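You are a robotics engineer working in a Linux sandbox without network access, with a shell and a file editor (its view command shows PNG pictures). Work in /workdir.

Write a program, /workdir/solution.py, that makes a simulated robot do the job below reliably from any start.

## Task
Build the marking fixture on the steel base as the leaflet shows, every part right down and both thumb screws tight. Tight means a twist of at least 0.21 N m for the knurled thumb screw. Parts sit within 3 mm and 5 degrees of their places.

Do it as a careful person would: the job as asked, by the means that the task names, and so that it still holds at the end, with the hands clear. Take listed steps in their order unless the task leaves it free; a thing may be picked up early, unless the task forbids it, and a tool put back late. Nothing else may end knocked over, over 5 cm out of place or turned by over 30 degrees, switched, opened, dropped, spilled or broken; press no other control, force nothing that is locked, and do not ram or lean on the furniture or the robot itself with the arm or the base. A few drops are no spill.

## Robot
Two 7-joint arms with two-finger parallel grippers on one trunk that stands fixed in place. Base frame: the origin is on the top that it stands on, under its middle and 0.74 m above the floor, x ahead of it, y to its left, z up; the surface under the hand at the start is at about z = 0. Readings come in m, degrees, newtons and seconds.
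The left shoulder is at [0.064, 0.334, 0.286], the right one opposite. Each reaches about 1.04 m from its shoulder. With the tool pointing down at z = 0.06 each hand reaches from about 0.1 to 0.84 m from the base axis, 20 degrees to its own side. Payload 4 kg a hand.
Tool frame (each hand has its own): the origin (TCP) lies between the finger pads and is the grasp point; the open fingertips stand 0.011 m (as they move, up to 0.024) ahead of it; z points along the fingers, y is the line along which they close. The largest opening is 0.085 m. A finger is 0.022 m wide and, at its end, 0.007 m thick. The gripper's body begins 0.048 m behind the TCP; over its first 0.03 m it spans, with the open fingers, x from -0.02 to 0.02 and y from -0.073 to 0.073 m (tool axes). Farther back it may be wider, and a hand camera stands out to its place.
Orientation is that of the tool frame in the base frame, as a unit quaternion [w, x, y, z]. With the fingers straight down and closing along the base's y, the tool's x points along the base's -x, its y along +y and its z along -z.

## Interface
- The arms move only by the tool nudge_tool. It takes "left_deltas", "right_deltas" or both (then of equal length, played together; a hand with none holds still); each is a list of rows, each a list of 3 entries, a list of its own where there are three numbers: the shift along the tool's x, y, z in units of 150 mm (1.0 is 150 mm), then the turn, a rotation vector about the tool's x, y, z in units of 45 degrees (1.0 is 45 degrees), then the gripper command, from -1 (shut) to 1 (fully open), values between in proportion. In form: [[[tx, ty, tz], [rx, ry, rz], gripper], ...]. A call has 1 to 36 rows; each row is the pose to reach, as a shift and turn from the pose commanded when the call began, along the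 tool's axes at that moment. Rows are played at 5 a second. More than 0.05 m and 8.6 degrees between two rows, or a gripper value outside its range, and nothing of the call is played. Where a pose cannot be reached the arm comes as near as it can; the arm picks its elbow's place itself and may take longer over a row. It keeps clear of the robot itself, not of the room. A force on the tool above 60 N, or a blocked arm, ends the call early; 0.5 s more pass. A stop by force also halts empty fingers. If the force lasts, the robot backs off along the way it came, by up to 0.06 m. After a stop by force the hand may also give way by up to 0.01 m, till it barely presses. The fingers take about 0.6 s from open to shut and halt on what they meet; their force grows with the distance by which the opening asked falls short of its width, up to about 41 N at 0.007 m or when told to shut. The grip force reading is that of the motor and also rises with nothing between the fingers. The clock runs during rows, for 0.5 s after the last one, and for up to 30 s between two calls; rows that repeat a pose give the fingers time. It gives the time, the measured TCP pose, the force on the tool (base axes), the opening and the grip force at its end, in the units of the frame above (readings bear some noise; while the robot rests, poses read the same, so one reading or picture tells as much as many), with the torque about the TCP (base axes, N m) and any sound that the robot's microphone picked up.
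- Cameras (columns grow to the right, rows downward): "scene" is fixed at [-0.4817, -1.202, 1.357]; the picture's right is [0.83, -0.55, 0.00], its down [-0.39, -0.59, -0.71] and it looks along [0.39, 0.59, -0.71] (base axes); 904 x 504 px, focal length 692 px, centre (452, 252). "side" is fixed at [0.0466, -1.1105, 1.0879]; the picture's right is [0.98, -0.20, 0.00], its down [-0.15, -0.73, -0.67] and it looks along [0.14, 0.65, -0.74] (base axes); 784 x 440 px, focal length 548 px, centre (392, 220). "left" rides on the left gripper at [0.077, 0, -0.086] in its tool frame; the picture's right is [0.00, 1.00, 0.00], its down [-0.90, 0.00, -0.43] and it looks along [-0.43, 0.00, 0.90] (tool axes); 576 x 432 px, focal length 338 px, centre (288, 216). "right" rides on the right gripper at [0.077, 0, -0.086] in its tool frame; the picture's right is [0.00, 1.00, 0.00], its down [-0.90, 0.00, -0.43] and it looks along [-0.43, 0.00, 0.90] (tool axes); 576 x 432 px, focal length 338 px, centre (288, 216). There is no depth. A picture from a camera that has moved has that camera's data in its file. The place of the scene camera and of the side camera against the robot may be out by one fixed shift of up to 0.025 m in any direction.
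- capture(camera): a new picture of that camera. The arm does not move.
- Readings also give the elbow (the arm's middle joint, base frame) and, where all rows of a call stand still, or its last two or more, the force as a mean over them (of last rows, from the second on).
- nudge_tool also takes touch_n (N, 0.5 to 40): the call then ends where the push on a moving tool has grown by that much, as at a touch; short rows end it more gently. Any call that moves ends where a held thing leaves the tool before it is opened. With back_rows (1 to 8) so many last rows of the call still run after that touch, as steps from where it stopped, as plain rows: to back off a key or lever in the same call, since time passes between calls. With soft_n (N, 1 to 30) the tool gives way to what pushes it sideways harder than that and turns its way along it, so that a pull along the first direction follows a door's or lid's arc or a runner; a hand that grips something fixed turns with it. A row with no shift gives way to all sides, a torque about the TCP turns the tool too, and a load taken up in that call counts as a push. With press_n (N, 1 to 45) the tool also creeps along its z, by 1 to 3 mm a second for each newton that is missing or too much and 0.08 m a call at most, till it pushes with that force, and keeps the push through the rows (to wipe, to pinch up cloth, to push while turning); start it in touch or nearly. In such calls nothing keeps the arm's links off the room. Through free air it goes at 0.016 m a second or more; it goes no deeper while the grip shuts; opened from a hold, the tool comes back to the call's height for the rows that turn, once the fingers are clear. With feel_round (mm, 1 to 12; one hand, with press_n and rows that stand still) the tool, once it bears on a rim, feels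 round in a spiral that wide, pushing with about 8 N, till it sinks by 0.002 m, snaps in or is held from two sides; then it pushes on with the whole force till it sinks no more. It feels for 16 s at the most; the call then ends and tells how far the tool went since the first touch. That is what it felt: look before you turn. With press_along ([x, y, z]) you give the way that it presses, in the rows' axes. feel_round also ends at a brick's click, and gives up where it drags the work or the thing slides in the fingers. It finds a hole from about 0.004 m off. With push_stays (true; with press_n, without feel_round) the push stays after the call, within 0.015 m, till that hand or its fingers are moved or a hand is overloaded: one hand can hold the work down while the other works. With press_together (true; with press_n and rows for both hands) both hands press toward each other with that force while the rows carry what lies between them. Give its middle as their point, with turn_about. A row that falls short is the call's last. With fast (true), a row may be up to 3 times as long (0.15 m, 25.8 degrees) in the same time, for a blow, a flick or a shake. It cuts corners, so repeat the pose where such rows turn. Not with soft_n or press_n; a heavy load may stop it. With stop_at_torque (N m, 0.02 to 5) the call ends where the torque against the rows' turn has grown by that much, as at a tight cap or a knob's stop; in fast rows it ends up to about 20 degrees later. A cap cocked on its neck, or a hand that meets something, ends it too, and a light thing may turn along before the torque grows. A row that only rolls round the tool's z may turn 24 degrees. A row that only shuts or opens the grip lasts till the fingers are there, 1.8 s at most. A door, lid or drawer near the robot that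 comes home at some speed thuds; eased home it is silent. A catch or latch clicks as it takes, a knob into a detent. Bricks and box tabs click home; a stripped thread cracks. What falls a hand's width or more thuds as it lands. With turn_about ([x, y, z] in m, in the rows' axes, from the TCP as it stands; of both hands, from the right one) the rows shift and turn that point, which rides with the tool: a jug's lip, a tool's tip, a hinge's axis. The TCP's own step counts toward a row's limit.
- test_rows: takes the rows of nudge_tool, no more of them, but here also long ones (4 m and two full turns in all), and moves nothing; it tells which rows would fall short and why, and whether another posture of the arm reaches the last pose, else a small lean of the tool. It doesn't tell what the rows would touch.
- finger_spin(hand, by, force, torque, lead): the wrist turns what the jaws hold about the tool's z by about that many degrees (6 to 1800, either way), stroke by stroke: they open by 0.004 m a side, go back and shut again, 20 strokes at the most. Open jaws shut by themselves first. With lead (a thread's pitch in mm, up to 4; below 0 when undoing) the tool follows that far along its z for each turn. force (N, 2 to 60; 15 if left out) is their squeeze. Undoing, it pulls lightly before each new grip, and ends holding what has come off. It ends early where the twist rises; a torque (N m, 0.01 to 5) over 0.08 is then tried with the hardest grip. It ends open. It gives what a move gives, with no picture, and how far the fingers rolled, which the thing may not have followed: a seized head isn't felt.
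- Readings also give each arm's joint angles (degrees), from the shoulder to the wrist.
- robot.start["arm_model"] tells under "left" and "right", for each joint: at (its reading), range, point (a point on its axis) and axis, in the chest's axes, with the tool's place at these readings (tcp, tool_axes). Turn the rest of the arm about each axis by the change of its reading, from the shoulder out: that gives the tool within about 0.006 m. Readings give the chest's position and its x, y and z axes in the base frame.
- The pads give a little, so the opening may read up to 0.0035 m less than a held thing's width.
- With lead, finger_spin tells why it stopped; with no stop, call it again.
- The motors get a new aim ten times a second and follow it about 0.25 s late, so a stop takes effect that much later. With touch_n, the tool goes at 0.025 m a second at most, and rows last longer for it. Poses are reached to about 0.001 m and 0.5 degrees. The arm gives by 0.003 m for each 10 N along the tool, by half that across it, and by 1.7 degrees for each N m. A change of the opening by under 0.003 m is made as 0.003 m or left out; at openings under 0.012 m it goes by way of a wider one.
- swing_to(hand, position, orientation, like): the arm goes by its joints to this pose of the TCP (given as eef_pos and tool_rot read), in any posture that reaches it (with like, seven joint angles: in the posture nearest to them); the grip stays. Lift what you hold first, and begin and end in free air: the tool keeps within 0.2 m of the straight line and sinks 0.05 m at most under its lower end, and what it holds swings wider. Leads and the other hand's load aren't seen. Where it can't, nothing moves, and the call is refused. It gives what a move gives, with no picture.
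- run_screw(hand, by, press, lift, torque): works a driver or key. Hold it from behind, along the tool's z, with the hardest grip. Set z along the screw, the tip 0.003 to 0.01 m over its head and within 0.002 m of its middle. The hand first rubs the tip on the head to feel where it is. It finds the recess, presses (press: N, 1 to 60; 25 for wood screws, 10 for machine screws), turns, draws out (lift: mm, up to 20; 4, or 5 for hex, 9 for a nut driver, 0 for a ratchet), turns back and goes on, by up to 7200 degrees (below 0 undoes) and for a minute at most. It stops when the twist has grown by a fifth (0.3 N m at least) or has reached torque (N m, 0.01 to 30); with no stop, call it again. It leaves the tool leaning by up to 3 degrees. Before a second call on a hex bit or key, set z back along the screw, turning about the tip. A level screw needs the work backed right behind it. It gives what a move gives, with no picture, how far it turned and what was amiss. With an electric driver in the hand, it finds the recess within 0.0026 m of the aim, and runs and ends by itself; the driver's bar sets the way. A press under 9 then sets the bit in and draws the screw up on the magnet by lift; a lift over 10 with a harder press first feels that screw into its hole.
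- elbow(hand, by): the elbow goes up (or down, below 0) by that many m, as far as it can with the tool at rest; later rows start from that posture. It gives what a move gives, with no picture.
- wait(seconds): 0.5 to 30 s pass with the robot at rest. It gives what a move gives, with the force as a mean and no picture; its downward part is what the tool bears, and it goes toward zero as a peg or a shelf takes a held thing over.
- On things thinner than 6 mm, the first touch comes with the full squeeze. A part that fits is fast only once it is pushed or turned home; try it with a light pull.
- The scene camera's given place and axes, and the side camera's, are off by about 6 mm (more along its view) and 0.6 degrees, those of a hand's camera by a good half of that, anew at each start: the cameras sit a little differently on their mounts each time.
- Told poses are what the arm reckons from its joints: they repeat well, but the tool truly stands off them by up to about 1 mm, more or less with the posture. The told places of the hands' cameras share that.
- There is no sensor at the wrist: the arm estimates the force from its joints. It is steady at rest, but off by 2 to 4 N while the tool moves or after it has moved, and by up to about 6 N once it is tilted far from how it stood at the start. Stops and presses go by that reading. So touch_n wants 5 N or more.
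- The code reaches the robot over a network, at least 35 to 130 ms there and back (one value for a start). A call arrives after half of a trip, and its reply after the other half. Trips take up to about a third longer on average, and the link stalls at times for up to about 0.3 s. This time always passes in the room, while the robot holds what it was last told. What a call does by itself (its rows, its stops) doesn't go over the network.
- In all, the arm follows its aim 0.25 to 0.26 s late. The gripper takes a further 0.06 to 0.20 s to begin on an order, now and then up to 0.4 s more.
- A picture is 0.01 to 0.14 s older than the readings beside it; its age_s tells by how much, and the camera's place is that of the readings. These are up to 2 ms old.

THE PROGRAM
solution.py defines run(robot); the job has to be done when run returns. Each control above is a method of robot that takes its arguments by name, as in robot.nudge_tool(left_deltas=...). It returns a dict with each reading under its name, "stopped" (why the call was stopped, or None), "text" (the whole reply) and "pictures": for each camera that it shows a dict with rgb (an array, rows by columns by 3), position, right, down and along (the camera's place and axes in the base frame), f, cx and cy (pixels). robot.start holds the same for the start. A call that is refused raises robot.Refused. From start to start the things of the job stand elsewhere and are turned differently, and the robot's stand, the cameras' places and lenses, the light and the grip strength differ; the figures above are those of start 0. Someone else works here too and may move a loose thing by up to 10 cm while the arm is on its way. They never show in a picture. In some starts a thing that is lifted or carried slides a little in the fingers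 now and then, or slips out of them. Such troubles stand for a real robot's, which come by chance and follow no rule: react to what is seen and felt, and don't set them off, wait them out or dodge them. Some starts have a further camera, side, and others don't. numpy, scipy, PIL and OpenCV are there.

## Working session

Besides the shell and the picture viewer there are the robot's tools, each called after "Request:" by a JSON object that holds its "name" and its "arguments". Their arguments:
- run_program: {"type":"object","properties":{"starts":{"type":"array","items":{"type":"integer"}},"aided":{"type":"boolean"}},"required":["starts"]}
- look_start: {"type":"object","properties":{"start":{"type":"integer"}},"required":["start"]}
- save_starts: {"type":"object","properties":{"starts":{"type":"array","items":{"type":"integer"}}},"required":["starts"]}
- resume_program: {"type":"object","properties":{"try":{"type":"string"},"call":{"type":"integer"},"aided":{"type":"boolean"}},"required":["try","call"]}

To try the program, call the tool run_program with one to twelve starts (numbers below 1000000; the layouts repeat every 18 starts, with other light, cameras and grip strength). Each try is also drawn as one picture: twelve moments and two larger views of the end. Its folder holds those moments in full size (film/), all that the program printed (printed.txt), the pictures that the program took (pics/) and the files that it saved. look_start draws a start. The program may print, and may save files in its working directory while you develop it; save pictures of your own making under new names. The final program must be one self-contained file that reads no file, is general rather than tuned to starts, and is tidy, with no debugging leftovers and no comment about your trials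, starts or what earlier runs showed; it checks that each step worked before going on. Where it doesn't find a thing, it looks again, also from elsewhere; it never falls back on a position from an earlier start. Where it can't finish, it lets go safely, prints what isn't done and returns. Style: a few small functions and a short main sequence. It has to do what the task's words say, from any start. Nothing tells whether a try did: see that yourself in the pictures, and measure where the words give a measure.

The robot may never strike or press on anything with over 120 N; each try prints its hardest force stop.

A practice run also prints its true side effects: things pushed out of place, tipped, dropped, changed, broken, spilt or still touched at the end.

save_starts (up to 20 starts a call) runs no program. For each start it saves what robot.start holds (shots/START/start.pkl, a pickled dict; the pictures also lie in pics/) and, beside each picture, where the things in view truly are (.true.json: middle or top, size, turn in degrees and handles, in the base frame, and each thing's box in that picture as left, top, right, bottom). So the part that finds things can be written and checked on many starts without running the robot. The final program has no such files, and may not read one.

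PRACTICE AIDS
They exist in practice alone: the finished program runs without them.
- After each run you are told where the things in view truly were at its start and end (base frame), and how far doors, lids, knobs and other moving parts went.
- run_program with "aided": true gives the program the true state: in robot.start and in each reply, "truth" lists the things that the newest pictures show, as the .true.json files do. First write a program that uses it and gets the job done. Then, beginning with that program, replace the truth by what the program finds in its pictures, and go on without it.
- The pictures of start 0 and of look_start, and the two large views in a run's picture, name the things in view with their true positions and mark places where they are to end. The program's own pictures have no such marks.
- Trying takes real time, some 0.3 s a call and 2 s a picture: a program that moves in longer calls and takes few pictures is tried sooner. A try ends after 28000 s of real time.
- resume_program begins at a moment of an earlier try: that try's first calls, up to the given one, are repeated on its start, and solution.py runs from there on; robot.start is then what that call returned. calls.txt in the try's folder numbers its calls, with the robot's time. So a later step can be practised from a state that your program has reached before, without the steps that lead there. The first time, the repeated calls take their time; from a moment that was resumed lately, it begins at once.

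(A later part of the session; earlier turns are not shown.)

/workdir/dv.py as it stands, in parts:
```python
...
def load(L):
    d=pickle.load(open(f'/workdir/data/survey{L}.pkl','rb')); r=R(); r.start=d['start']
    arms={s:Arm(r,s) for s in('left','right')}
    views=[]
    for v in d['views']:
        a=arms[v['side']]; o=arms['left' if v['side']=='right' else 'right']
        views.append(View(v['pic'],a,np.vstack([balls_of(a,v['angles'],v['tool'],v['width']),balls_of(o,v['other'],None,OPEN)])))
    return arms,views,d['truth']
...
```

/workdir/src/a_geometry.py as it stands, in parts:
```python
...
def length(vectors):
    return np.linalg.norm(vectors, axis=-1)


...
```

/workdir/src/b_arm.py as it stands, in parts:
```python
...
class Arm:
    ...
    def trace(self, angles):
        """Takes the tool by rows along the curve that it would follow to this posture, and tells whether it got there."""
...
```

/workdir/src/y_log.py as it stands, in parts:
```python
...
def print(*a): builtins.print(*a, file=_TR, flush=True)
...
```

Request:
{"name": "run_program", "arguments": {"starts": [101,102,103,104,105,106,107,108,109,110,111,112], "aided": true}}

```text
start 101: the program ran to its end; ended at 2911 s after 1016 calls; force stops 0; side effects: none; picture: runs/043_start101/film.png
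truly, at the start (base frame, m): blue nest plate middle [0.338, 0.167, 0.017], turned 2.0 degrees; dowel pin middle [0.142, -0.341, 0.015], turned -116.0 degrees; grooved post middle [0.404, -0.479, 0.046], turned -109.0 degrees; dowel pin middle [0.431, -0.251, 0.015], turned 126.0 degrees; grooved post middle [0.384, -0.536, 0.046], turned 71.0 degrees; round spigot middle [0.04, 0.199, 0.011], turned -144.0 degrees; brass stop pin middle [0.102, 0.26, 0.019], turned -59.0 degrees; round spigot middle [0.561, 0.252, 0.011], turned -158.0 degrees; brass stop pin middle [0.362, 0.349, 0.019], turned 167.0 degrees; round spigot middle [0.375, 0.03, 0.011], turned -168.0 degrees; brass stop pin middle [0.35, 0.407, 0.019], turned -114.0 degrees; orange beam shield middle [0.301, -0.333, 0.049], turned -92.0 degrees; knurled thumb screw middle [0.471, -0.336, 0.014], turned 167.0 degrees; knurled thumb screw middle [0.486, -0.469, 0.014], turned 170.0 degrees; plate rest middle [0.338, 0.167, 0.006], turned -88.0 degrees; fixture leaflet middle [0.618, -0.157, 0.133], turned -92.0 degrees
truly, at the end (base frame, m): blue nest plate middle [0.213, -0.104, 0.023], turned -90.0 degrees; dowel pin middle [0.2, 0.003, 0.018], turned -34.0 degrees; grooved post middle [0.287, 0.015, 0.046], turned -90.0 degrees; dowel pin middle [0.2, -0.213, 0.018], turned -146.0 degrees; grooved post middle [0.287, -0.225, 0.046], turned 90.0 degrees; round spigot middle [0.213, -0.104, 0.029], turned 8.0 degrees; brass stop pin middle [0.233, -0.063, 0.037], turned -161.0 degrees; round spigot middle [0.214, -0.174, 0.029], turned -82.0 degrees; brass stop pin middle [0.233, -0.133, 0.037], turned -5.0 degrees; round spigot middle [0.213, -0.035, 0.029], turned 166.0 degrees; brass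 stop pin middle [0.233, -0.204, 0.037], turned -144.0 degrees; orange beam shield middle [0.287, -0.106, 0.073], turned -180.0 degrees; knurled thumb screw middle [0.214, -0.24, 0.032], turned 133.0 degrees; knurled thumb screw middle [0.214, 0.03, 0.032], turned 50.0 degrees
END [t2911 v198 cpu228] [] ['DROP dowel', 'DROP plate', 'aside screw', 'DROP screw', 'aside screw', 'aside screw', 'aside screw', 'DROP pin', 'aside pin', 'aside pin', 'DROP post', 'DROP shield']

start 102: the program ran to its end; ended at 2277 s after 794 calls; force stops 0; side effects: none; picture: runs/043_start102/film.png
truly, at the start (base frame, m): blue nest plate middle [0.401, 0.192, 0.017], turned 2.0 degrees; dowel pin middle [0.442, -0.209, 0.015], turned 1.0 degrees; grooved post middle [0.352, -0.394, 0.046], turned -84.0 degrees; dowel pin middle [0.158, -0.123, 0.015], turned -83.0 degrees; grooved post middle [0.359, -0.454, 0.046], turned 96.0 degrees; round spigot middle [0.312, 0.392, 0.012], turned 147.0 degrees; brass stop pin middle [0.134, 0.076, 0.019], turned -71.0 degrees; round spigot middle [0.164, 0.384, 0.011], turned -47.0 degrees; brass stop pin middle [0.578, 0.35, 0.019], turned -51.0 degrees; round spigot middle [0.395, 0.474, 0.011], turned -159.0 degrees; brass stop pin middle [0.46, 0.039, 0.019], turned 47.0 degrees; orange beam shield middle [0.265, -0.286, 0.049], turned -80.0 degrees; knurled thumb screw middle [0.478, -0.428, 0.014], turned 99.0 degrees; knurled thumb screw middle [0.545, -0.449, 0.014], turned 150.0 degrees; plate rest middle [0.401, 0.192, 0.006], turned -88.0 degrees; fixture leaflet middle [0.631, -0.104, 0.133], turned -94.0 degrees
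truly, at the end (base frame, m): blue nest plate middle [0.264, -0.056, 0.023], turned -90.0 degrees; dowel pin middle [0.25, 0.053, 0.018], turned 79.0 degrees; grooved post middle [0.337, -0.175, 0.046], turned 90.0 degrees; dowel pin middle [0.25, -0.163, 0.018], turned 79.0 degrees; grooved post middle [0.337, 0.065, 0.046], turned -90.0 degrees; round spigot middle [0.264, -0.055, 0.029], turned 86.0 degrees; brass stop pin middle [0.284, -0.085, 0.037], turned -138.0 degrees; round spigot middle [0.264, 0.015, 0.029], turned -104.0 degrees; brass stop pin middle [0.284, -0.154, 0.037], turned -98.0 degrees; round spigot middle [0.264, -0.125, 0.029], turned 131.0 degrees; brass stop pin middle [0.284, -0.014, 0.037], turned 152.0 degrees; orange beam shield middle [0.336, -0.054, 0.073], turned 180.0 degrees; knurled thumb screw middle [0.264, -0.19, 0.032], turned 160.0 degrees; knurled thumb screw middle [0.264, 0.08, 0.032], turned -24.0 degrees
truly, parts that move: brown mailer left lid wing turns from 90 (shut) to 0 (open) degrees: 0 at the start, 0 to 0 on the way, 0 at the end; brown mailer tuck flap turns from 90 (shut) to 0 (open) degrees: -0 at the start, -0 to -0 on the way, -0 at the end
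END [t2277 v162 cpu161] [] ['aside screw', 'DROP screw', 'aside screw', 'DROP spigot', 'DROP post', 'DROP shield', 'drag']

start 103: the program ran to its end; ended at 3418 s after 1178 calls; force stops 0; side effects: none; picture: runs/043_start103/film.png
truly, at the start (base frame, m): blue nest plate middle [0.353, 0.345, 0.017], turned 0.0 degrees; dowel pin middle [0.401, -0.37, 0.015], turned 56.0 degrees; grooved post middle [0.473, -0.231, 0.046], turned -95.0 degrees; dowel pin middle [0.207, -0.361, 0.015], turned 142.0 degrees; grooved post middle [0.468, -0.291, 0.046], turned 85.0 degrees; round spigot middle [0.112, 0.515, 0.011], turned 31.0 degrees; brass stop pin middle [0.363, 0.215, 0.019], turned -37.0 degrees; round spigot middle [0.558, 0.447, 0.011], turned -160.0 degrees; brass stop pin middle [0.34, 0.402, 0.019], turned 33.0 degrees; round spigot middle [0.427, 0.182, 0.011], turned 154.0 degrees; brass stop pin middle [0.486, 0.224, 0.019], turned 156.0 degrees; orange beam shield middle [0.355, -0.134, 0.049], turned -83.0 degrees; knurled thumb screw middle [0.073, -0.172, 0.014], turned -68.0 degrees; knurled thumb screw middle [0.235, -0.3, 0.014], turned 121.0 degrees; plate rest middle [0.353, 0.345, 0.006], turned -90.0 degrees; shield rest middle [0.355, -0.134, 0.01], turned -83.0 degrees
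truly, at the end (base frame, m): blue nest plate middle [0.214, 0.095, 0.023], turned -90.0 degrees; dowel pin middle [0.2, 0.203, 0.018], turned 160.0 degrees; grooved post middle [0.287, -0.025, 0.046], turned 90.0 degrees; dowel pin middle [0.2, -0.013, 0.018], turned -46.0 degrees; grooved post middle [0.287, 0.215, 0.046], turned -90.0 degrees; round spigot middle [0.213, 0.024, 0.029], turned -125.0 degrees; brass stop pin middle [0.234, 0.135, 0.037], turned -8.0 degrees; round spigot middle [0.214, 0.095, 0.029], turned 167.0 degrees; brass stop pin middle [0.233, 0.065, 0.037], turned -146.0 degrees; round spigot middle [0.214, 0.165, 0.029], turned 119.0 degrees; brass stop pin middle [0.234, -0.004, 0.037], turned 87.0 degrees; orange beam shield middle [0.287, 0.096, 0.073], turned -180.0 degrees; knurled thumb screw middle [0.214, -0.04, 0.032], turned 117.0 degrees; knurled thumb screw middle [0.214, 0.23, 0.032], turned 53.0 degrees
truly, parts that move: brown mailer left inner wall turns from 90 (shut) to 0 (open) degrees: 0 at the start, 0 to 0 on the way, 0 at the end
END [t3418 v232 cpu312] [] ['DROP dowel', 'aside dowel', 'aside dowel', 'aside dowel', 'DROP plate', 'aside screw', 'DROP spigot', 'aside spigot', 'aside spigot', 'DROP pin', 'aside pin', 'aside pin', 'DROP post', 'aside post', 'DROP shield', 'drag', 'drag']

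start 104: the program ran to its end; ended at 3413 s after 1146 calls; force stops 0; side effects: none; picture: runs/043_start104/film.png
truly, at the start (base frame, m): blue nest plate middle [0.403, 0.307, 0.017], turned 0.0 degrees; dowel pin middle [0.41, -0.394, 0.015], turned -39.0 degrees; grooved post middle [0.455, -0.274, 0.046], turned -90.0 degrees; dowel pin middle [0.176, -0.167, 0.015], turned -128.0 degrees; grooved post middle [0.455, -0.334, 0.046], turned 90.0 degrees; round spigot middle [0.46, 0.137, 0.011], turned 93.0 degrees; brass stop pin middle [0.235, 0.359, 0.006], turned 117.0 degrees; round spigot middle [0.189, 0.49, 0.011], turned -109.0 degrees; brass stop pin middle [0.548, 0.502, 0.019], turned -123.0 degrees; round spigot middle [0.384, 0.226, 0.011], turned -114.0 degrees; brass stop pin middle [0.642, 0.319, 0.019], turned -46.0 degrees; orange beam shield middle [0.339, -0.193, 0.049], turned -88.0 degrees; knurled thumb screw middle [0.57, -0.351, 0.014], turned 52.0 degrees; knurled thumb screw middle [0.282, -0.42, 0.014], turned 30.0 degrees; plate rest middle [0.403, 0.307, 0.006], turned -90.0 degrees; spigot block middle [0.377, 0.427, 0.008], turned -90.0 degrees
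truly, at the end (base frame, m): blue nest plate middle [0.264, 0.045, 0.023], turned -90.0 degrees; dowel pin middle [0.25, 0.153, 0.018], turned 136.0 degrees; grooved post middle [0.337, -0.075, 0.046], turned 90.0 degrees; dowel pin middle [0.25, -0.063, 0.018], turned 11.0 degrees; grooved post middle [0.337, 0.165, 0.046], turned -90.0 degrees; round spigot middle [0.264, 0.114, 0.029], turned 113.0 degrees; brass stop pin middle [0.284, 0.016, 0.037], turned -66.0 degrees; round spigot middle [0.264, -0.026, 0.029], turned -175.0 degrees; brass stop pin middle [0.284, -0.054, 0.037], turned -101.0 degrees; round spigot middle [0.264, 0.045, 0.029], turned -72.0 degrees; brass stop pin middle [0.284, 0.086, 0.037], turned -108.0 degrees; orange beam shield middle [0.337, 0.044, 0.073], turned 0.0 degrees; knurled thumb screw middle [0.264, -0.09, 0.032], turned 42.0 degrees; knurled thumb screw middle [0.264, 0.18, 0.032], turned 112.0 degrees
END [t3413 v229 cpu364] [] ['DROP plate', 'aside screw', 'DROP screw', 'DROP spigot', 'aside spigot', 'aside pin', 'aside pin', 'aside pin', 'DROP pin', 'aside pin', 'aside pin', 'aside pin', 'aside pin', 'aside pin', 'DROP shield']

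start 105: the program ran to its end; ended at 1847 s after 599 calls; force stops 0; side effects: none; picture: runs/043_start105/film.png
truly, at the start (base frame, m): blue nest plate middle [0.311, 0.349, 0.017], turned 2.0 degrees; dowel pin middle [0.546, -0.197, 0.015], turned 121.0 degrees; grooved post middle [0.393, -0.221, 0.046], turned -80.0 degrees; dowel pin middle [0.399, 0.042, 0.015], turned 91.0 degrees; grooved post middle [0.403, -0.28, 0.046], turned 100.0 degrees; round spigot middle [0.219, 0.598, 0.011], turned 33.0 degrees; brass stop pin middle [0.464, 0.286, 0.019], turned 173.0 degrees; round spigot middle [0.35, 0.618, 0.011], turned 10.0 degrees; brass stop pin middle [0.502, 0.247, 0.019], turned 94.0 degrees; round spigot middle [0.399, 0.155, 0.011], turned -138.0 degrees; brass stop pin middle [0.535, 0.491, 0.019], turned -44.0 degrees; orange beam shield middle [0.338, -0.14, 0.049], turned -92.0 degrees; knurled thumb screw middle [0.314, -0.235, 0.024], turned -80.0 degrees; knurled thumb screw middle [0.449, -0.393, 0.014], turned 57.0 degrees; plate rest middle [0.311, 0.349, 0.006], turned -88.0 degrees; spigot block middle [0.327, 0.477, 0.008], turned -90.0 degrees
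truly, at the end (base frame, m): blue nest plate middle [0.214, 0.095, 0.023], turned -90.0 degrees; dowel pin middle [0.2, 0.203, 0.018], turned 34.0 degrees; grooved post middle [0.287, -0.025, 0.046], turned 90.0 degrees; dowel pin middle [0.2, -0.013, 0.018], turned 103.0 degrees; grooved post middle [0.287, 0.215, 0.046], turned -90.0 degrees; round spigot middle [0.214, 0.095, 0.029], turned 24.0 degrees; brass stop pin middle [0.234, 0.065, 0.037], turned -97.0 degrees; round spigot middle [0.214, 0.024, 0.029], turned -33.0 degrees; brass stop pin middle [0.234, 0.135, 0.037], turned -56.0 degrees; round spigot middle [0.214, 0.164, 0.029], turned 10.0 degrees; brass stop pin middle [0.234, -0.005, 0.037], turned 61.0 degrees; orange beam shield middle [0.287, 0.094, 0.073], turned 0.0 degrees; knurled thumb screw middle [0.214, -0.04, 0.032], turned 69.0 degrees; knurled thumb screw middle [0.214, 0.23, 0.032], turned 54.0 degrees
END [t1847 v119 cpu131] [] ['DROP spigot', 'DROP shield']

start 106: the program ran to its end; ended at 4436 s after 1506 calls; force stops 0; side effects: none; picture: runs/043_start106/film.png
truly, at the start (base frame, m): blue nest plate middle [0.273, 0.255, 0.017], turned -3.0 degrees; dowel pin middle [0.059, -0.243, 0.015], turned 167.0 degrees; grooved post middle [0.41, -0.333, 0.046], turned -93.0 degrees; dowel pin middle [0.397, -0.447, 0.015], turned -18.0 degrees; grooved post middle [0.407, -0.393, 0.046], turned 87.0 degrees; round spigot middle [0.182, 0.474, 0.011], turned -137.0 degrees; brass stop pin middle [0.248, 0.504, 0.019], turned 7.0 degrees; round spigot middle [0.465, 0.524, 0.011], turned 39.0 degrees; brass stop pin middle [0.39, 0.189, 0.019], turned -148.0 degrees; round spigot middle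 [0.399, 0.052, 0.011], turned -172.0 degrees; brass stop pin middle [0.42, 0.463, 0.019], turned 144.0 degrees; orange beam shield middle [0.267, -0.226, 0.049], turned -91.0 degrees; knurled thumb screw middle [0.511, -0.4, 0.014], turned -180.0 degrees; knurled thumb screw middle [0.478, -0.482, 0.014], turned -30.0 degrees; fixture leaflet middle [0.595, 0.038, 0.133], turned -88.0 degrees; shield rest middle [0.267, -0.226, 0.01], turned -91.0 degrees
truly, at the end (base frame, m): blue nest plate middle [0.273, 0.255, 0.017], turned -3.0 degrees; grooved post middle [0.41, -0.333, 0.046], turned -93.0 degrees; dowel pin middle [0.202, 0.101, 0.027], turned 146.0 degrees; grooved post middle [0.407, -0.393, 0.046], turned 87.0 degrees; round spigot middle [0.182, 0.474, 0.011], turned -137.0 degrees; brass stop pin middle [0.248, 0.504, 0.019], turned 7.0 degrees; round spigot middle [0.465, 0.524, 0.011], turned 39.0 degrees; brass stop pin middle [0.39, 0.189, 0.019], turned -148.0 degrees; round spigot middle [0.399, 0.052, 0.011], turned -172.0 degrees; brass stop pin middle [0.42, 0.463, 0.019], turned 144.0 degrees; orange beam shield middle [0.267, -0.226, 0.049], turned -91.0 degrees; knurled thumb screw middle [0.511, -0.4, 0.014], turned -180.0 degrees; knurled thumb screw middle [0.478, -0.482, 0.014], turned -30.0 degrees
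END [t4436 v375 cpu798] ['dowel'] ['DROP dowel', 'aside dowel', 'aside dowel', 'aside dowel', 'aside dowel', 'aside dowel', 'drag', 'aside dowel', 'aside dowel', 'aside dowel', 'aside dowel', 'aside dowel']

start 107: the program ran to its end; ended at 6010 s after 1983 calls; force stops 2, the hardest at 78 N; side effects: none; picture: runs/043_start107/film.png
truly, at the start (base frame, m): blue nest plate middle [0.398, 0.297, 0.017], turned 5.0 degrees; dowel pin middle [0.218, -0.369, 0.015], turned 79.0 degrees; grooved post middle [0.413, -0.281, 0.046], turned -57.0 degrees; dowel pin middle [0.125, -0.181, 0.015], turned 51.0 degrees; grooved post middle [0.446, -0.331, 0.046], turned 123.0 degrees; round spigot middle [0.207, 0.538, 0.011], turned 134.0 degrees; brass stop pin middle [0.391, 0.203, 0.019], turned 75.0 degrees; round spigot middle [0.59, 0.485, 0.011], turned 157.0 degrees; brass stop pin middle [0.3, 0.514, 0.019], turned 12.0 degrees; round spigot middle [0.18, 0.305, 0.011], turned 38.0 degrees; brass stop pin middle [0.511, 0.448, 0.019], turned -126.0 degrees; orange beam shield middle [0.341, -0.182, 0.049], turned -90.0 degrees; knurled thumb screw middle [0.346, -0.325, 0.024], turned -57.0 degrees; knurled thumb screw middle [0.373, -0.421, 0.017], turned -43.0 degrees; plate rest middle [0.398, 0.297, 0.006], turned -85.0 degrees; fixture leaflet middle [0.603, -0.037, 0.133], turned -87.0 degrees
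truly, at the end (base frame, m): blue nest plate middle [0.264, 0.046, 0.023], turned -90.0 degrees; dowel pin middle [0.25, 0.153, 0.018], turned 79.0 degrees; grooved post middle [0.413, -0.281, 0.046], turned -57.0 degrees; dowel pin middle [0.25, -0.063, 0.018], turned -34.0 degrees; grooved post middle [0.446, -0.331, 0.046], turned 123.0 degrees; round spigot middle [0.264, 0.046, 0.029], turned -60.0 degrees; brass stop pin middle [0.383, 0.185, 0.007], turned -29.0 degrees; round spigot middle [0.264, 0.115, 0.029], turned -42.0 degrees; brass stop pin middle [0.3, 0.514, 0.019], turned 12.0 degrees; round spigot middle [0.257, 0.176, 0.063], turned 16.0 degrees; brass stop pin middle [0.511, 0.448, 0.019], turned -126.0 degrees; orange beam shield middle [0.341, -0.182, 0.049], turned -90.0 degrees; knurled thumb screw middle [0.264, -0.09, 0.032], turned -122.0 degrees; knurled thumb screw middle [0.264, 0.18, 0.032], turned -40.0 degrees
truly, parts that move: brown mailer left inner wall turns from 90 (shut) to 0 (open) degrees: 0 at the start, 0 to 0 on the way, 0 at the end; brown mailer left lid wing turns from 90 (shut) to 0 (open) degrees: 0 at the start, 0 to 0 on the way, 0 at the end; brown mailer left back ear turns from 90 (shut) to 0 (open) degrees: 0 at the start, 0 to 0 on the way, 0 at the end
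END [t6010 v521 cpu1033] ['spigot'] ['DROP dowel', 'aside dowel', 'aside dowel', 'DROP plate', 'aside screw', 'aside screw', 'DROP spigot', 'aside spigot']

start 108: the program ran to its end; ended at 3700 s after 1179 calls; force stops 0; side effects: none; picture: runs/043_start108/film.png
truly, at the start (base frame, m): blue nest plate middle [0.277, 0.09, 0.017], turned 0.0 degrees; dowel pin middle [0.377, -0.485, 0.015], turned 65.0 degrees; grooved post middle [0.326, -0.48, 0.046], turned -97.0 degrees; dowel pin middle [0.411, -0.445, 0.015], turned 156.0 degrees; grooved post middle [0.319, -0.54, 0.046], turned 83.0 degrees; round spigot middle [0.525, 0.17, 0.011], turned 135.0 degrees; brass stop pin middle [0.233, 0.045, 0.016], turned 46.0 degrees; round spigot middle [0.025, 0.191, 0.011], turned 48.0 degrees; brass stop pin middle [0.396, 0.002, 0.019], turned -173.0 degrees; round spigot middle [0.226, 0.387, 0.011], turned 27.0 degrees; brass stop pin middle [0.057, 0.067, 0.019], turned 24.0 degrees; orange beam shield middle [0.272, -0.391, 0.049], turned -90.0 degrees; knurled thumb screw middle [0.445, -0.578, 0.014], turned -154.0 degrees; knurled thumb screw middle [0.223, -0.646, 0.014], turned 79.0 degrees; fixture leaflet middle [0.598, -0.145, 0.133], turned -90.0 degrees; shield rest middle [0.272, -0.391, 0.01], turned -90.0 degrees
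truly, at the end (base frame, m): blue nest plate middle [0.164, -0.155, 0.023], turned -90.0 degrees; dowel pin middle [0.15, -0.047, 0.018], turned 48.0 degrees; grooved post middle [0.237, -0.035, 0.046], turned -90.0 degrees; dowel pin middle [0.15, -0.263, 0.018], turned -102.0 degrees; grooved post middle [0.237, -0.275, 0.046], turned 90.0 degrees; round spigot middle [0.164, -0.085, 0.029], turned -87.0 degrees; brass stop pin middle [0.184, -0.113, 0.037], turned -119.0 degrees; round spigot middle [0.164, -0.155, 0.029], turned 166.0 degrees; brass stop pin middle [0.184, -0.183, 0.037], turned 87.0 degrees; round spigot middle [0.164, -0.225, 0.029], turned -113.0 degrees; brass stop pin middle [0.184, -0.254, 0.037], turned 11.0 degrees; orange beam shield middle [0.237, -0.156, 0.073], turned 0.0 degrees; knurled thumb screw middle [0.164, -0.02, 0.032], turned 122.0 degrees; knurled thumb screw middle [0.164, -0.29, 0.032], turned 53.0 degrees
END [t3700 v223 cpu480] [] ['DROP dowel', 'aside dowel', 'aside dowel', 'DROP plate', 'DROP screw', 'aside screw', 'aside screw', 'aside screw', 'aside spigot', 'DROP spigot', 'aside spigot', 'aside pin', 'DROP pin', 'aside pin', 'aside pin', 'DROP post', 'aside post', 'DROP shield']

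start 109: the program ran to its end; ended at 3870 s after 1336 calls; force stops 0; side effects: none; picture: runs/043_start109/film.png
truly, at the start (base frame, m): blue nest plate middle [0.387, 0.286, 0.017], turned -7.0 degrees; dowel pin middle [0.371, 0.003, 0.015], turned -62.0 degrees; grooved post middle [0.457, -0.28, 0.046], turned -90.0 degrees; dowel pin middle [0.212, -0.336, 0.015], turned 106.0 degrees; grooved post middle [0.457, -0.34, 0.046], turned 90.0 degrees; round spigot middle [0.647, 0.35, 0.011], turned -97.0 degrees; brass stop pin middle [0.424, 0.116, 0.019], turned 39.0 degrees; round spigot middle [0.345, 0.566, 0.011], turned -120.0 degrees; brass stop pin middle [0.461, 0.08, 0.019], turned 128.0 degrees; round spigot middle [0.192, 0.41, 0.011], turned -142.0 degrees; brass stop pin middle [0.43, 0.359, 0.019], turned -79.0 degrees; orange beam shield middle [0.291, -0.186, 0.049], turned -88.0 degrees; knurled thumb screw middle [0.534, -0.357, 0.014], turned -155.0 degrees; knurled thumb screw middle [0.281, -0.44, 0.014], turned 145.0 degrees; fixture leaflet middle [0.624, -0.02, 0.133], turned -83.0 degrees; screw block middle [0.377, -0.31, 0.008], turned -90.0 degrees
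truly, at the end (base frame, m): blue nest plate middle [0.264, 0.044, 0.023], turned -90.0 degrees; dowel pin middle [0.25, 0.153, 0.018], turned -104.0 degrees; grooved post middle [0.337, 0.165, 0.046], turned -90.0 degrees; dowel pin middle [0.25, -0.063, 0.018], turned -141.0 degrees; grooved post middle [0.337, -0.075, 0.046], turned 90.0 degrees; round spigot middle [0.263, 0.115, 0.029], turned 79.0 degrees; brass stop pin middle [0.283, 0.015, 0.037], turned 129.0 degrees; round spigot middle [0.263, -0.025, 0.029], turned -78.0 degrees; brass stop pin middle [0.283, 0.086, 0.037], turned -24.0 degrees; round spigot middle [0.264, 0.044, 0.029], turned -169.0 degrees; brass stop pin middle [0.284, -0.055, 0.037], turned -116.0 degrees; orange beam shield middle [0.337, 0.044, 0.073], turned -180.0 degrees; knurled thumb screw middle [0.264, 0.18, 0.032], turned -81.0 degrees; knurled thumb screw middle [0.264, -0.09, 0.032], turned -100.0 degrees
truly, parts that move: brown mailer left lid wing turns from 90 (shut) to 0 (open) degrees: 0 at the start, 0 to 0 on the way, 0 at the end; brown mailer tuck flap turns from 90 (shut) to 0 (open) degrees: -0 at the start, -0 to -0 on the way, -0 at the end
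END [t3870 v256 cpu361] [] ['aside dowel', 'DROP dowel', 'aside dowel', 'DROP plate', 'DROP screw', 'aside screw', 'drag', 'drag', 'drag', 'drag', 'DROP pin', 'aside pin', 'aside pin', 'aside pin', 'aside pin', 'aside pin', 'DROP post', 'aside post', 'aside post', 'aside post', 'aside post', 'DROP shield', 'drag']

start 110: the program ran to its end; ended at 3024 s after 977 calls; force stops 0; side effects: none; picture: runs/043_start110/film.png
truly, at the start (base frame, m): blue nest plate middle [0.356, 0.194, 0.017], turned 1.0 degrees; dowel pin middle [0.157, -0.427, 0.015], turned -147.0 degrees; grooved post middle [0.447, -0.38, 0.046], turned -88.0 degrees; dowel pin middle [0.564, -0.376, 0.015], turned 50.0 degrees; grooved post middle [0.45, -0.44, 0.046], turned 92.0 degrees; round spigot middle [0.433, 0.485, 0.011], turned -94.0 degrees; brass stop pin middle [0.565, 0.336, 0.019], turned -91.0 degrees; round spigot middle [0.105, 0.179, 0.011], turned 86.0 degrees; brass stop pin middle [0.491, 0.133, 0.019], turned -96.0 degrees; round spigot middle [0.193, 0.44, 0.011], turned 61.0 degrees; brass stop pin middle [0.097, 0.081, 0.019], turned -141.0 degrees; orange beam shield middle [0.359, -0.288, 0.049], turned -79.0 degrees; knurled thumb screw middle [0.244, -0.42, 0.014], turned 66.0 degrees; knurled thumb screw middle [0.263, -0.538, 0.014], turned 107.0 degrees; spigot block middle [0.377, 0.327, 0.008], turned -90.0 degrees; plate rest middle [0.356, 0.194, 0.006], turned -89.0 degrees
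truly, at the end (base frame, m): blue nest plate middle [0.264, -0.054, 0.023], turned -90.0 degrees; dowel pin middle [0.25, -0.163, 0.018], turned 101.0 degrees; grooved post middle [0.337, -0.175, 0.046], turned 90.0 degrees; dowel pin middle [0.25, 0.053, 0.018], turned -33.0 degrees; grooved post middle [0.337, 0.065, 0.046], turned -90.0 degrees; round spigot middle [0.264, -0.124, 0.029], turned 22.0 degrees; brass stop pin middle [0.285, -0.153, 0.037], turned -137.0 degrees; round spigot middle [0.264, 0.015, 0.029], turned 171.0 degrees; brass stop pin middle [0.285, -0.083, 0.037], turned -68.0 degrees; round spigot middle [0.264, -0.054, 0.029], turned -168.0 degrees; brass stop pin middle [0.284, -0.013, 0.037], turned 57.0 degrees; orange beam shield middle [0.337, -0.054, 0.073], turned 180.0 degrees; knurled thumb screw middle [0.264, -0.19, 0.032], turned 29.0 degrees; knurled thumb screw middle [0.264, 0.08, 0.032], turned 85.0 degrees
END [t3024 v187 cpu318] [] ['DROP dowel', 'drag', 'aside dowel', 'aside dowel', 'aside dowel', 'aside dowel', 'aside dowel', 'aside dowel', 'DROP plate', 'aside screw', 'DROP pin', 'aside pin', 'DROP shield', 'drag']

start 111: the program ran to its end; ended at 2385 s after 806 calls; force stops 0; side effects: none; picture: runs/043_start111/film.png
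truly, at the start (base frame, m): blue nest plate middle [0.379, 0.252, 0.017], turned 1.0 degrees; dowel pin middle [0.423, -0.116, 0.015], turned 51.0 degrees; grooved post middle [0.393, -0.375, 0.046], turned -95.0 degrees; dowel pin middle [0.417, -0.197, 0.015], turned -95.0 degrees; grooved post middle [0.388, -0.435, 0.046], turned 85.0 degrees; round spigot middle [0.183, 0.477, 0.011], turned -123.0 degrees; brass stop pin middle [0.41, 0.082, 0.019], turned -139.0 degrees; round spigot middle [0.573, 0.361, 0.011], turned 173.0 degrees; brass stop pin middle [0.12, 0.16, 0.019], turned -77.0 degrees; round spigot middle [0.309, 0.513, 0.011], turned -95.0 degrees; brass stop pin middle [0.092, 0.41, 0.019], turned 145.0 degrees; orange beam shield middle [0.283, -0.234, 0.049], turned -108.0 degrees; knurled thumb screw middle [0.313, -0.368, 0.024], turned -95.0 degrees; knurled thumb screw middle [0.475, -0.356, 0.014], turned 68.0 degrees; fixture leaflet middle [0.622, -0.081, 0.133], turned -93.0 degrees; plate rest middle [0.379, 0.252, 0.006], turned -89.0 degrees
truly, at the end (base frame, m): blue nest plate middle [0.264, -0.005, 0.023], turned -90.0 degrees; dowel pin middle [0.25, -0.113, 0.018], turned 174.0 degrees; grooved post middle [0.337, -0.125, 0.046], turned 90.0 degrees; grooved post middle [0.337, 0.115, 0.046], turned -90.0 degrees; round spigot middle [0.264, -0.005, 0.029], turned -65.0 degrees; brass stop pin middle [0.284, 0.036, 0.037], turned 21.0 degrees; round spigot middle [0.265, 0.065, 0.029], turned 111.0 degrees; brass stop pin middle [0.285, -0.034, 0.037], turned 78.0 degrees; round spigot middle [0.264, -0.075, 0.029], turned -108.0 degrees; brass stop pin middle [0.284, -0.104, 0.037], turned -78.0 degrees; orange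 beam shield middle [0.337, -0.006, 0.073], turned 180.0 degrees; knurled thumb screw middle [0.264, 0.13, 0.032], turned -46.0 degrees; knurled thumb screw middle [0.264, -0.14, 0.032], turned -142.0 degrees
END [t2385 v163 cpu195] [] ['DROP plate', 'DROP pin', 'aside pin', 'aside pin', 'DROP post', 'DROP shield']

start 112: the program ran to its end; ended at 2738 s after 931 calls; force stops 0; side effects: none; picture: runs/043_start112/film.png
truly, at the start (base frame, m): blue nest plate middle [0.376, 0.185, 0.017], turned 1.0 degrees; dowel pin middle [0.554, -0.177, 0.015], turned 77.0 degrees; grooved post middle [0.461, -0.376, 0.046], turned -96.0 degrees; dowel pin middle [0.214, -0.415, 0.015], turned 57.0 degrees; grooved post middle [0.456, -0.436, 0.046], turned 84.0 degrees; round spigot middle [0.551, 0.375, 0.011], turned -74.0 degrees; brass stop pin middle [0.29, 0.46, 0.019], turned 88.0 degrees; round spigot middle [0.617, 0.236, 0.011], turned 90.0 degrees; brass stop pin middle [0.444, -0.146, 0.019], turned 46.0 degrees; round spigot middle [0.551, -0.054, 0.011], turned 32.0 degrees; brass stop pin middle [0.307, 0.406, 0.019], turned 168.0 degrees; orange beam shield middle [0.416, -0.274, 0.049], turned -84.0 degrees; knurled thumb screw middle [0.382, -0.368, 0.024], turned -96.0 degrees; knurled thumb screw middle [0.402, -0.522, 0.014], turned 3.0 degrees; plate rest middle [0.376, 0.185, 0.006], turned -89.0 degrees; shield rest middle [0.416, -0.274, 0.01], turned -84.0 degrees
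truly, at the end (base frame, m): blue nest plate middle [0.264, -0.055, 0.023], turned -90.0 degrees; dowel pin middle [0.25, 0.053, 0.018], turned -22.0 degrees; grooved post middle [0.337, -0.175, 0.046], turned 90.0 degrees; dowel pin middle [0.25, -0.163, 0.018], turned 144.0 degrees; grooved post middle [0.337, 0.065, 0.046], turned -90.0 degrees; round spigot middle [0.263, -0.125, 0.029], turned 125.0 degrees; brass stop pin middle [0.283, -0.154, 0.037], turned 44.0 degrees; round spigot middle [0.264, -0.055, 0.029], turned 15.0 degrees; brass stop pin middle [0.284, -0.014, 0.037], turned -58.0 degrees; round spigot middle [0.264, 0.015, 0.029], turned 123.0 degrees; brass stop pin middle [0.284, -0.084, 0.037], turned -102.0 degrees; orange beam shield middle [0.337, -0.056, 0.073], turned -180.0 degrees; knurled thumb screw middle [0.264, -0.19, 0.032], turned 175.0 degrees; knurled thumb screw middle [0.264, 0.08, 0.032], turned -121.0 degrees
END [t2738 v180 cpu250] [] ['aside dowel', 'DROP dowel', 'aside dowel', 'aside dowel', 'aside dowel', 'DROP spigot', 'DROP pin', 'DROP post', 'aside post', 'DROP shield', 'drag']
```

```bash
cd /workdir; cat > tq.sh <<'E'
#!/bin/sh
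# tq.sh RUN [width]: trace without routine lines
sed "s/ cpu[0-9]*//; s/'//g; s/ank and bears.*//" runs/$1/trace.txt | grep -v "SOUND\|STOP.*left the tool\|REFUSED\|POSTURE\|new \[\]$\|spun\|^ cal\|^ done\|^  hover 0\.[5-9]" | cut -c1-${2:-150}
E
chmod +x tq.sh; ./tq.sh 043_start106 | sed -n 1,100p
```

```text
 update [t160 v22] 12 new [leaflet [595  38 137] t0 h3 r0.86, shield [ 268 -226   48] t0 h-90 r0.78, plate [272 254  17] t0 h87 r0.95, block [326 376 
STEP dowel (-42, 108) [t160 v22]
 update [t210 v25] 3 new [dowel [ 398 -447   15] t180 h58 r0.91]
 part dowel [ 398 -447   15] t180 h58 r0.91 err [ 1.5  0.4 -0. ] true t0 y-18.0
 move [t210 v25] direct C0.88 right g0.77 c0.00/0.10 lean0/0
  DEV DROP at [0.199 0.103 0.156]
dowel: the dowel is not in the hand
  LOST at [0.2   0.102 0.115] from [ 0.399 -0.447  0.   ] 0.0
  seated 2 0.64 0 [0.5 0.8 1.2]
STEP dowel (-42, -108) [t254 v28]
 update [t310 v32] 4 new [dowel [  59 -244   15] t0 h0 r0.84]
 part dowel [  59 -244   15] t0 h0 r0.84 err [-0.1 -1.   0. ] true t0 y167.0
 move [t310 v32] direct C2.06 left g1.22 c0.49/0.35 lean30/30
   NOWAY [0.02] [  84.   44.   69.  104.   74.  -15. -160.] [[ 56.  28.   5. 109. -45.  49. -64.]]
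dowel: the left arm finds no clear way
   STOP [trace, swing] stopped in row 10 (left hand): the arm was blocked (hand on something outside); the commanded pose is now the measured one
   NOWAY [0.02] [  93.   47.   74.  106.   81.  -16. -124.] [[112.  30.  32. 110. 127. -20.  48.]]
dowel: the left arm finds no clear way
   STOP [line, deliver] stopped in row 1 (left hand): the force on the tool changed by as much as was asked; the commanded pose now lies on the rows l
  LOST at [ 0.611 -0.07   0.271] from [ 0.058 -0.244  0.03 ] 0.0115
 lead dowel [598 -66  15] t0 h0 r0.00
 update [t397 v36] 3 new [dowel [471  74  15] t0 h-0 r0.63]
 update [t436 v39] 3 new [dowel [493 -80  15] t0 h0 r0.55]
 update [t472 v42] 3 new [dowel [472  47  15] t30 h-80 r0.61]
 update [t516 v45] 3 new [dowel [471  55   6] t90 h1 r0.58]
 part dowel [471  55   6] t90 h1 r0.58 err [-176.5  123.9  -12. ] true t0 y65.0
 move [t516 v45] ASIDE C1.50 left g1.17 c0.32/0.01 lean15/0
  hover 0.24 [-0.2  0.5 -0. ]
dowel: the dowel is not where it was
 update [t642 v55] 3 new [dowel [473 129   6] t90 h0 r0.57]
 update [t674 v58] 3 new [dowel [474 153  12] t57 h-88 r0.57]
 part dowel [474 153  12] t57 h-88 r0.57 err [272.1  51.5 -14.7] true t12 y146.0
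 move [t674 v58] direct C1.88 right g1.00 c0.72/0.16 lean43/22
  hover 0.43 [ 0.3 -1.1 -0. ]
dowel: the dowel is not in the hand
 update [t741 v62] 3 new [dowel [488 -11   6] t90 h1 r0.59]
 update [t793 v65] 3 new [dowel [ 485 -142    6] t90 h179 r0.62]
 update [t832 v68] 3 new [dowel [491  30   6] t90 h-8 r0.57]
 lead dowel [490 -16  12] t62 h85 r0.54
 update [t908 v74] 3 new [dowel [488 -27   6] t90 h175 r0.66]
 update [t940 v77] 3 new [dowel [489 -51   6] t90 h178 r0.59]
 part dowel [489 -51   6] t90 h178 r0.59 err [-171.5   22.1  -12. ] true t0 y61.0
 move [t940 v77] ASIDE C1.86 left g1.60 c0.20/0.06 lean0/0
  hover 0.27 [-0.9  3.3 -0. ]
dowel: the dowel is not where it was
 update [t1009 v81] 3 new [dowel [ 484 -159    6] t90 h178 r0.57]
 update [t1050 v84] 3 new [dowel [491  22  15] t0 h-0 r0.63]
 update [t1094 v87] 3 new [dowel [ 481 -179   13] t129 h92 r0.57]
 update [t1144 v90] 3 new [dowel [486  -3   6] t90 h157 r0.57]
 update [t1186 v93] 3 new [dowel [489 -20   6] t90 h2 r0.62]
 part dowel [489 -20   6] t90 h2 r0.62 err [-171.8   52.5  -12. ] true t0 y62.0
 move [t1186 v93] ASIDE C2.05 left g1.67 c0.34/0.04 lean0/0
  hover 0.4 [ 0.3  0.5 -0. ]
dowel: the dowel is not in the hand
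 update [t1257 v97] 3 new [dowel [ 506 -239    6] t90 h-171 r0.57]
 update [t1321 v103] 3 new [dowel [ 496 -177    6] t90 h-1 r0.62]
 update [t1357 v106] 3 new [dowel [ 496 -176    6] t90 h-1 r0.64]
 part dowel [ 496 -176    6] t90 h-1 r0.64 err [-177.2 -103.2  -12. ] true t0 y61.0
 move [t1357 v106] ASIDE C1.94 right g1.60 c0.29/0.05 lean0/0
  hover 0.4 [0.2 0.2 0. ]
dowel: the dowel is not in the hand
 update [t1418 v110] 3 new [dowel [ 520 -187   15] t0 h-0 r0.65]
 part dowel [ 520 -187   15] t0 h-0 r0.65 err [-164.1 -119.5   -3. ] true t0 y63.0
 move [t1418 v110] direct C1.77 right g1.01 c0.69/0.07 lean10/10
  hover 0.4 [-0.6  0.8  0. ]
   STOP [line, edge_in] stopped in row 15 (right hand): the force on the tool changed by as much as was asked; the commanded pose now lies on the rows
dowel: the dowel is not in the hand
 update [t1463 v114] 3 new [dowel [ 548 -185    6] t90 h-46 r0.61]
 update [t1501 v117] 3 new [dowel [ 543 -185   16] t158 h14 r0.66]
 part dowel [ 543 -185   16] t158 h14 r0.66 err [-160.8 -128.3   -2.4] true t0 y67.0
 move [t1501 v117] ASIDE C2.22 right g0.89 c0.90/0.43 lean38/45
dowel: the dowel is not in the hand
  LOST at [ 0.546 -0.184  0.144] from [ 0.548 -0.185  0.029] 0.006
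 lead dowel [ 539 -200   15] t0 h0 r0.00
 update [t1572 v121] 3 new [dowel [ 524 -182   15] t0 h0 r0.58]
 update [t1659 v130] 3 new [dowel [728 130  15] t180 h180 r0.57]
 lead dowel [ 520 -161   45] t180 h180 r0.55
 update [t1740 v136] 3 new [dowel [ 549 -180   17] t0 h-0 r0.64]
 update [t1773 v139] 3 new [dowel [ 561 -179    6] t90 h-95 r0.57]
 part dowel [ 561 -179    6] t90 h-95 r0.57 err [-182.1 -308.2  -12. ] true t0 y75.0
dowel: there is no room for the hand at the dowel
 update [t1815 v142] 3 new [dowel [ 683 -142   45] t180 h-180 r0.57]
 lead dowel [ 604 -181    6] t90 h-92 r0.54
 lead dowel [470 -99   6] t90 h-174 r0.54
 lead dowel [689 209  15] t0 h0 r0.53
 lead dowel [486 -71   6] t90 h1 r0.53
 lead dowel [493  79   7] t90 h-2 r0.53
 lead dowel [ 702 -105    8] t90 h-146 r0.52
 update [t2114 v173] 4 new [dowel [711 387  15] t180 h180 r0.67]
 lead dowel [466 194   6] t90 h-1 r0.52
 lead dowel [ 651 -226   15] t0 h-0 r0.51
 lead dowel [ 554 -391   15] t180 h180 r0.50
 lead dowel [565 253  13] t58 h1 r0.50
 update [t2421 v201] 3 new [dowel [563 254  17] t17 h-0 r0.70]
 update [t2454 v204] 3 new [dowel [574 261  15] t0 h-0 r0.56]
 part dowel [574 261  15] t0 h-0 r0.56 err [-169.4  100.7   -3. ] true t0 y74.0
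 move [t2454 v204] ASIDE C1.31 left g0.50 c0.55/0.26 lean30/30
  hover 0.3 [ 0.6  0.6 -0.1]
   STOP [line, edge_in] stopped in row 15 (left hand): the force on the tool changed by as much as was asked; the commanded pose now lies on the rows 
dowel: the dowel is not in the hand
```

```bash
cd /workdir && sed "s/ cpu[0-9]*//; s/'//g" runs/043_start106/trace.txt | sed -n 8,50p | cut -c1-220; awk '$2>=310 && $2<=372' runs/043_start106/calls.txt | tr '\n' ';'; OMP_NUM_THREADS=1 python lg.py 043_start106 26 27 32 33 34 35
```

```text
  hover 0.69 [ 0.6 -0.3  0. ]
  DEV DROP at [0.199 0.103 0.156]
dowel: the dowel is not in the hand
  LOST at [0.2   0.102 0.115] from [ 0.399 -0.447  0.   ] 0.0
  seated 2 0.64 0 [0.5 0.8 1.2]
 done err [-2.3  1.9 -9. ] true t12 y146.0
STEP dowel (-42, -108) [t254 v28]
 update [t310 v32] 4 new [dowel [  59 -244   15] t0 h0 r0.84]
 part dowel [  59 -244   15] t0 h0 r0.84 err [-0.1 -1.   0. ] true t0 y167.0
 move [t310 v32] direct C2.06 left g1.22 c0.49/0.35 lean30/30
  hover 0.82 [-0.6 -0.3  0.2]
   REFUSED True [ 94.   1.  62. 110.  97. -10.  46.] [ 63.  17.  27. 100.  10.  32. -45.]
   REFUSED False [ 94.   1.  62. 110.  97. -10.  46.] [ 78.   9.  44. 105.  54.  11.   0.]
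   REFUSED False [105.  29.  95. 105. 105. -23. -63.] [ 63.  17.  27. 100.  10.  32. -45.]
   REFUSED True [  95.   46.   98.  100.  117.  -56. -165.] [ 56.  28.   5. 109. -45.  49. -64.]
   REFUSED False [  95.   46.   98.  100.  117.  -56. -165.] [  75.   37.   51.  104.   36.   -4. -115.]
   NOWAY [0.02] [  84.   44.   69.  104.   74.  -15. -160.] [[ 56.  28.   5. 109. -45.  49. -64.]]
dowel: the left arm finds no clear way
   REFUSED True [  84.   44.   69.  104.   74.  -15. -160.] [112.  30.  32. 110. 127. -20.  48.]
   REFUSED False [  84.   44.   69.  104.   74.  -15. -160.] [ 98.  37.  50. 107. 101. -17. -56.]
   STOP [trace, swing] stopped in row 10 (left hand): the arm was blocked (hand on something outside); the commanded pose is now the measured one
   NOWAY [0.02] [  93.   47.   74.  106.   81.  -16. -124.] [[112.  30.  32. 110. 127. -20.  48.]]
dowel: the left arm finds no clear way
   STOP [line, deliver] stopped in row 1 (left hand): the force on the tool changed by as much as was asked; the commanded pose now lies on the rows line
  LOST at [ 0.611 -0.07   0.271] from [ 0.058 -0.244  0.03 ] 0.0115
   SOUND [heard: thud]
 lead dowel [598 -66  15] t0 h0 r0.00
 update [t397 v36] 3 new [dowel [471  74  15] t0 h-0 r0.63]
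 update [t436 v39] 3 new [dowel [493 -80  15] t0 h0 r0.55]
 update [t472 v42] 3 new [dowel [472  47  15] t30 h-80 r0.61]
 update [t516 v45] 3 new [dowel [471  55   6] t90 h1 r0.58]
 part dowel [471  55   6] t90 h1 r0.58 err [-176.5  123.9  -12. ] true t0 y65.0
 move [t516 v45] ASIDE C1.50 left g1.17 c0.32/0.01 lean15/0
  hover 0.24 [-0.2  0.5 -0. ]
dowel: the dowel is not where it was
 update [t573 v49] 3 new []
 update [t603 v52] 3 new []
 update [t642 v55] 3 new [dowel [473 129   6] t90 h0 r0.57]
 update [t674 v58] 3 new [dowel [474 153  12] t57 h-88 r0.57]
 part dowel [474 153  12] t57 h-88 r0.57 err [272.1  51.5 -14.7] true t12 y146.0
 move [t674 v58] direct C1.88 right g1.00 c0.72/0.16 lean43/22
  hover 0.43 [ 0.3 -1.1 -0. ]
dowel: the dowel is not in the hand
119 310.5 s wait;120 310.5 s capture;121 317.7 s nudge_tool;122 319.2 s swing_to;123 328.2 s swing_to;124 329.2 s nudge_tool;125 330.3 s wait;126 330.4 s capture;127 334.0 s nudge_tool;128 335.5 s nudge_tool;129 337.4 s nudge_tool;130 341.8 s swing_to;131 344.9 s nudge_tool;132 346.1 s nudge_tool;133 349.2 s nudge_tool;134 350.6 s nudge_tool;135 353.3 s nudge_tool;136 354.1 s nudge_tool;137 356.9 s nudge_tool;138 358.3 s nudge_tool;139 359.8 s nudge_tool;140 361.2 s nudge_tool;141 362.0 s nudge_tool;142 363.6 s swing_to;143 371.5 s swing_to;
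```

View /workdir/v/t.png

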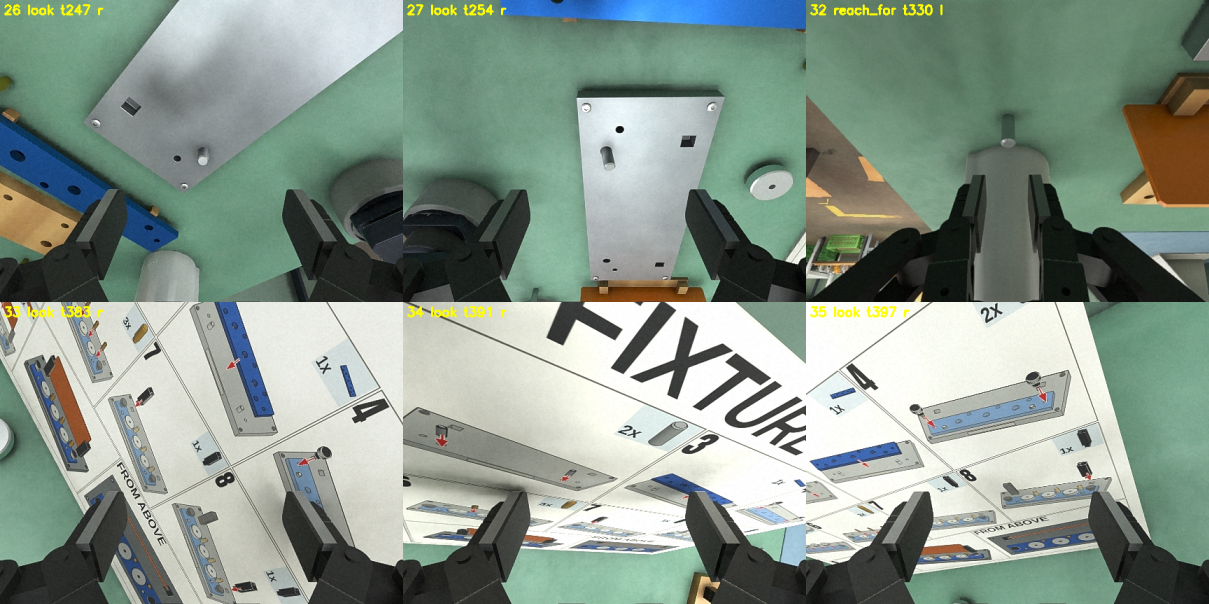

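```bash
cd /workdir && sed "s/ cpu[0-9]*//; s/'//g; s/ank and bears.*//" runs/043_start107/trace.txt | awk '/STEP spigot \(-28, -70\)/{f=1} f' | head -50 | cut -c1-200; grep -n "force" runs/043_start107/trace.txt | grep -v "as much as" | cut -c1-250; cat > t_moved.py <<'E'
from lg import *
for d in sorted(glob.glob('/workdir/runs/*')):
    if d.split('/')[-1][:3] not in ('024','026','038','039','040','043'): continue
    l=pickle.load(open(d+'/log.pkl','rb')); first={}; out={}
    for i,x in enumerate(l):
        for y in x['truth'] or []:
            if 'centre' in y and y['name'] in('fixture leaflet','spigot block','screw block','plate rest','shield rest'):
                c=first.setdefault(y['name'],np.array(y['centre']))
                if length(c-y['centre'])>0.006: out.setdefault(y['name'],(i,(y['centre']-c).round(3)))
    if out: print(d.split('/')[-1],out)
E
OMP_NUM_THREADS=1 python t_moved.py
```

```text
STEP spigot (-28, -70) [t2298 v170]
 lead spigot [ 508 -112   25] t79 h137 r0.51
 update [t2326 v173] 3 new [spigot [ 553 -369   24] t90 h-107 r0.59]
 update [t2361 v176] 3 new []
 lead spigot [ 505 -250   13] t0 h1 r0.54
 update [t2392 v179] 3 new []
 lead spigot [ 515 -111   15] t33 h-125 r0.51
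 update [t2435 v182] 3 new []
 lead spigot [ 527 -269   24] t90 h152 r0.49
 update [t2469 v185] 3 new []
 lead spigot [ 516 -112   19] t49 h153 r0.53
 update [t2508 v188] 3 new []
 update [t2596 v200] 12 new []
 lead spigot [ 502 -158   24] t90 h-84 r0.51
 update [t2633 v203] 3 new []
 lead spigot [ 707 -280   11] t0 h9 r0.48
 update [t2676 v206] 3 new []
 lead spigot [ 577 -311   11] t0 h-10 r0.47
 update [t2711 v209] 3 new [spigot [ 505 -131   24] t90 h-91 r0.60]
 update [t2743 v212] 3 new []
 lead spigot [ 599 -305   24] t90 h179 r0.48
 update [t2775 v215] 3 new []
 lead spigot [ 527 -222   24] t90 h-96 r0.52
 update [t2809 v218] 3 new [spigot [ 609 -480   22] t62 h-158 r0.55]
 update [t2840 v221] 3 new []
 lead spigot [ 621 -261   15] t0 h15 r0.47
 update [t2867 v224] 3 new [spigot [ 516 -118   23] t65 h172 r0.58]
 update [t2905 v227] 3 new [spigot [ 513 -105   25] t90 h-93 r0.56]
 part spigot [ 513 -105   25] t90 h-93 r0.56 err [ 249.3 -150.6   -4.3] true t0 y-60.0
 move [t2905 v227] direct C2.39 left g1.15 c0.37/0.87 lean30/60
  hover 0.31 [-0.9  0.  -0.1]
spigot: the spigot is not in the hand
 update [t2981 v231] 3 new []
 lead spigot [ 540 -269   24] t90 h-12 r0.55
 update [t3016 v234] 3 new []
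 lead spigot [ 563 -323   22] t66 h-134 r0.49
 update [t3052 v237] 3 new []
 lead spigot [ 438 -155   25] t64 h-174 r0.48
 update [t3086 v240] 3 new []
 lead spigot [ 525 -251   14] t0 h9 r0.53
 update [t3113 v243] 3 new []
 update [t3208 v255] 12 new [spigot [ 525 -238   39] t90 h126 r0.55]
 update [t3242 v258] 3 new []
 lead spigot [ 679 -417   23] t70 h-129 r0.54
 update [t3286 v261] 3 new []
 lead spigot [ 555 -278   24] t130 h106 r0.52
 update [t3322 v264] 3 new []
 lead spigot [ 618 -283   24] t90 h15 r0.52
 update [t3358 v267] 3 new []
 lead spigot [ 525 -154   45] t90 h88 r0.47
231:   STOP ['<genexpr>', 'travel'] stopped (right hand): the force on the tool passed its limit at 60 N (the readings are from after the stop); the commanded pose is
232:spigot: stopped (right hand): the force on the tool passed its limit at 60 N (the readings are from after the stop); the commanded pose is now the measured one
271:   STOP ['<genexpr>', 'travel'] stopped (right hand): the force on the tool passed its limit at 78 N (the readings are from after the stop); the commanded pose is
272:spigot: stopped (right hand): the force on the tool passed its limit at 78 N (the readings are from after the stop); the commanded pose is now the measured one
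024_start53 {'fixture leaflet': (77, array([-0.006,  0.002,  0.   ]))}
026_start57 {'plate rest': (60, array([-0.001,  0.007,  0.   ]))}
026_start58 {'fixture leaflet': (131, array([0.   , 0.007, 0.   ]))}
039_start78 {'plate rest': (38, array([-0.008,  0.099,  0.   ]))}
039_start82 {'shield rest': (185, array([0.002, 0.006, 0.   ]))}
039_start85 {'plate rest': (124, array([-0.011, -0.003,  0.   ]))}
039_start86 {'shield rest': (135, array([0.006, 0.002, 0.   ]))}
040_start89 {'fixture leaflet': (161, array([ 0.016, -0.001,  0.   ]))}
043_start106 {'fixture leaflet': (33, array([-0.055, -0.027,  0.   ]))}
043_start107 {'fixture leaflet': (54, array([ 0.006, -0.002,  0.   ]))}
043_start108 {'plate rest': (56, array([0.027, 0.026, 0.   ]))}
```

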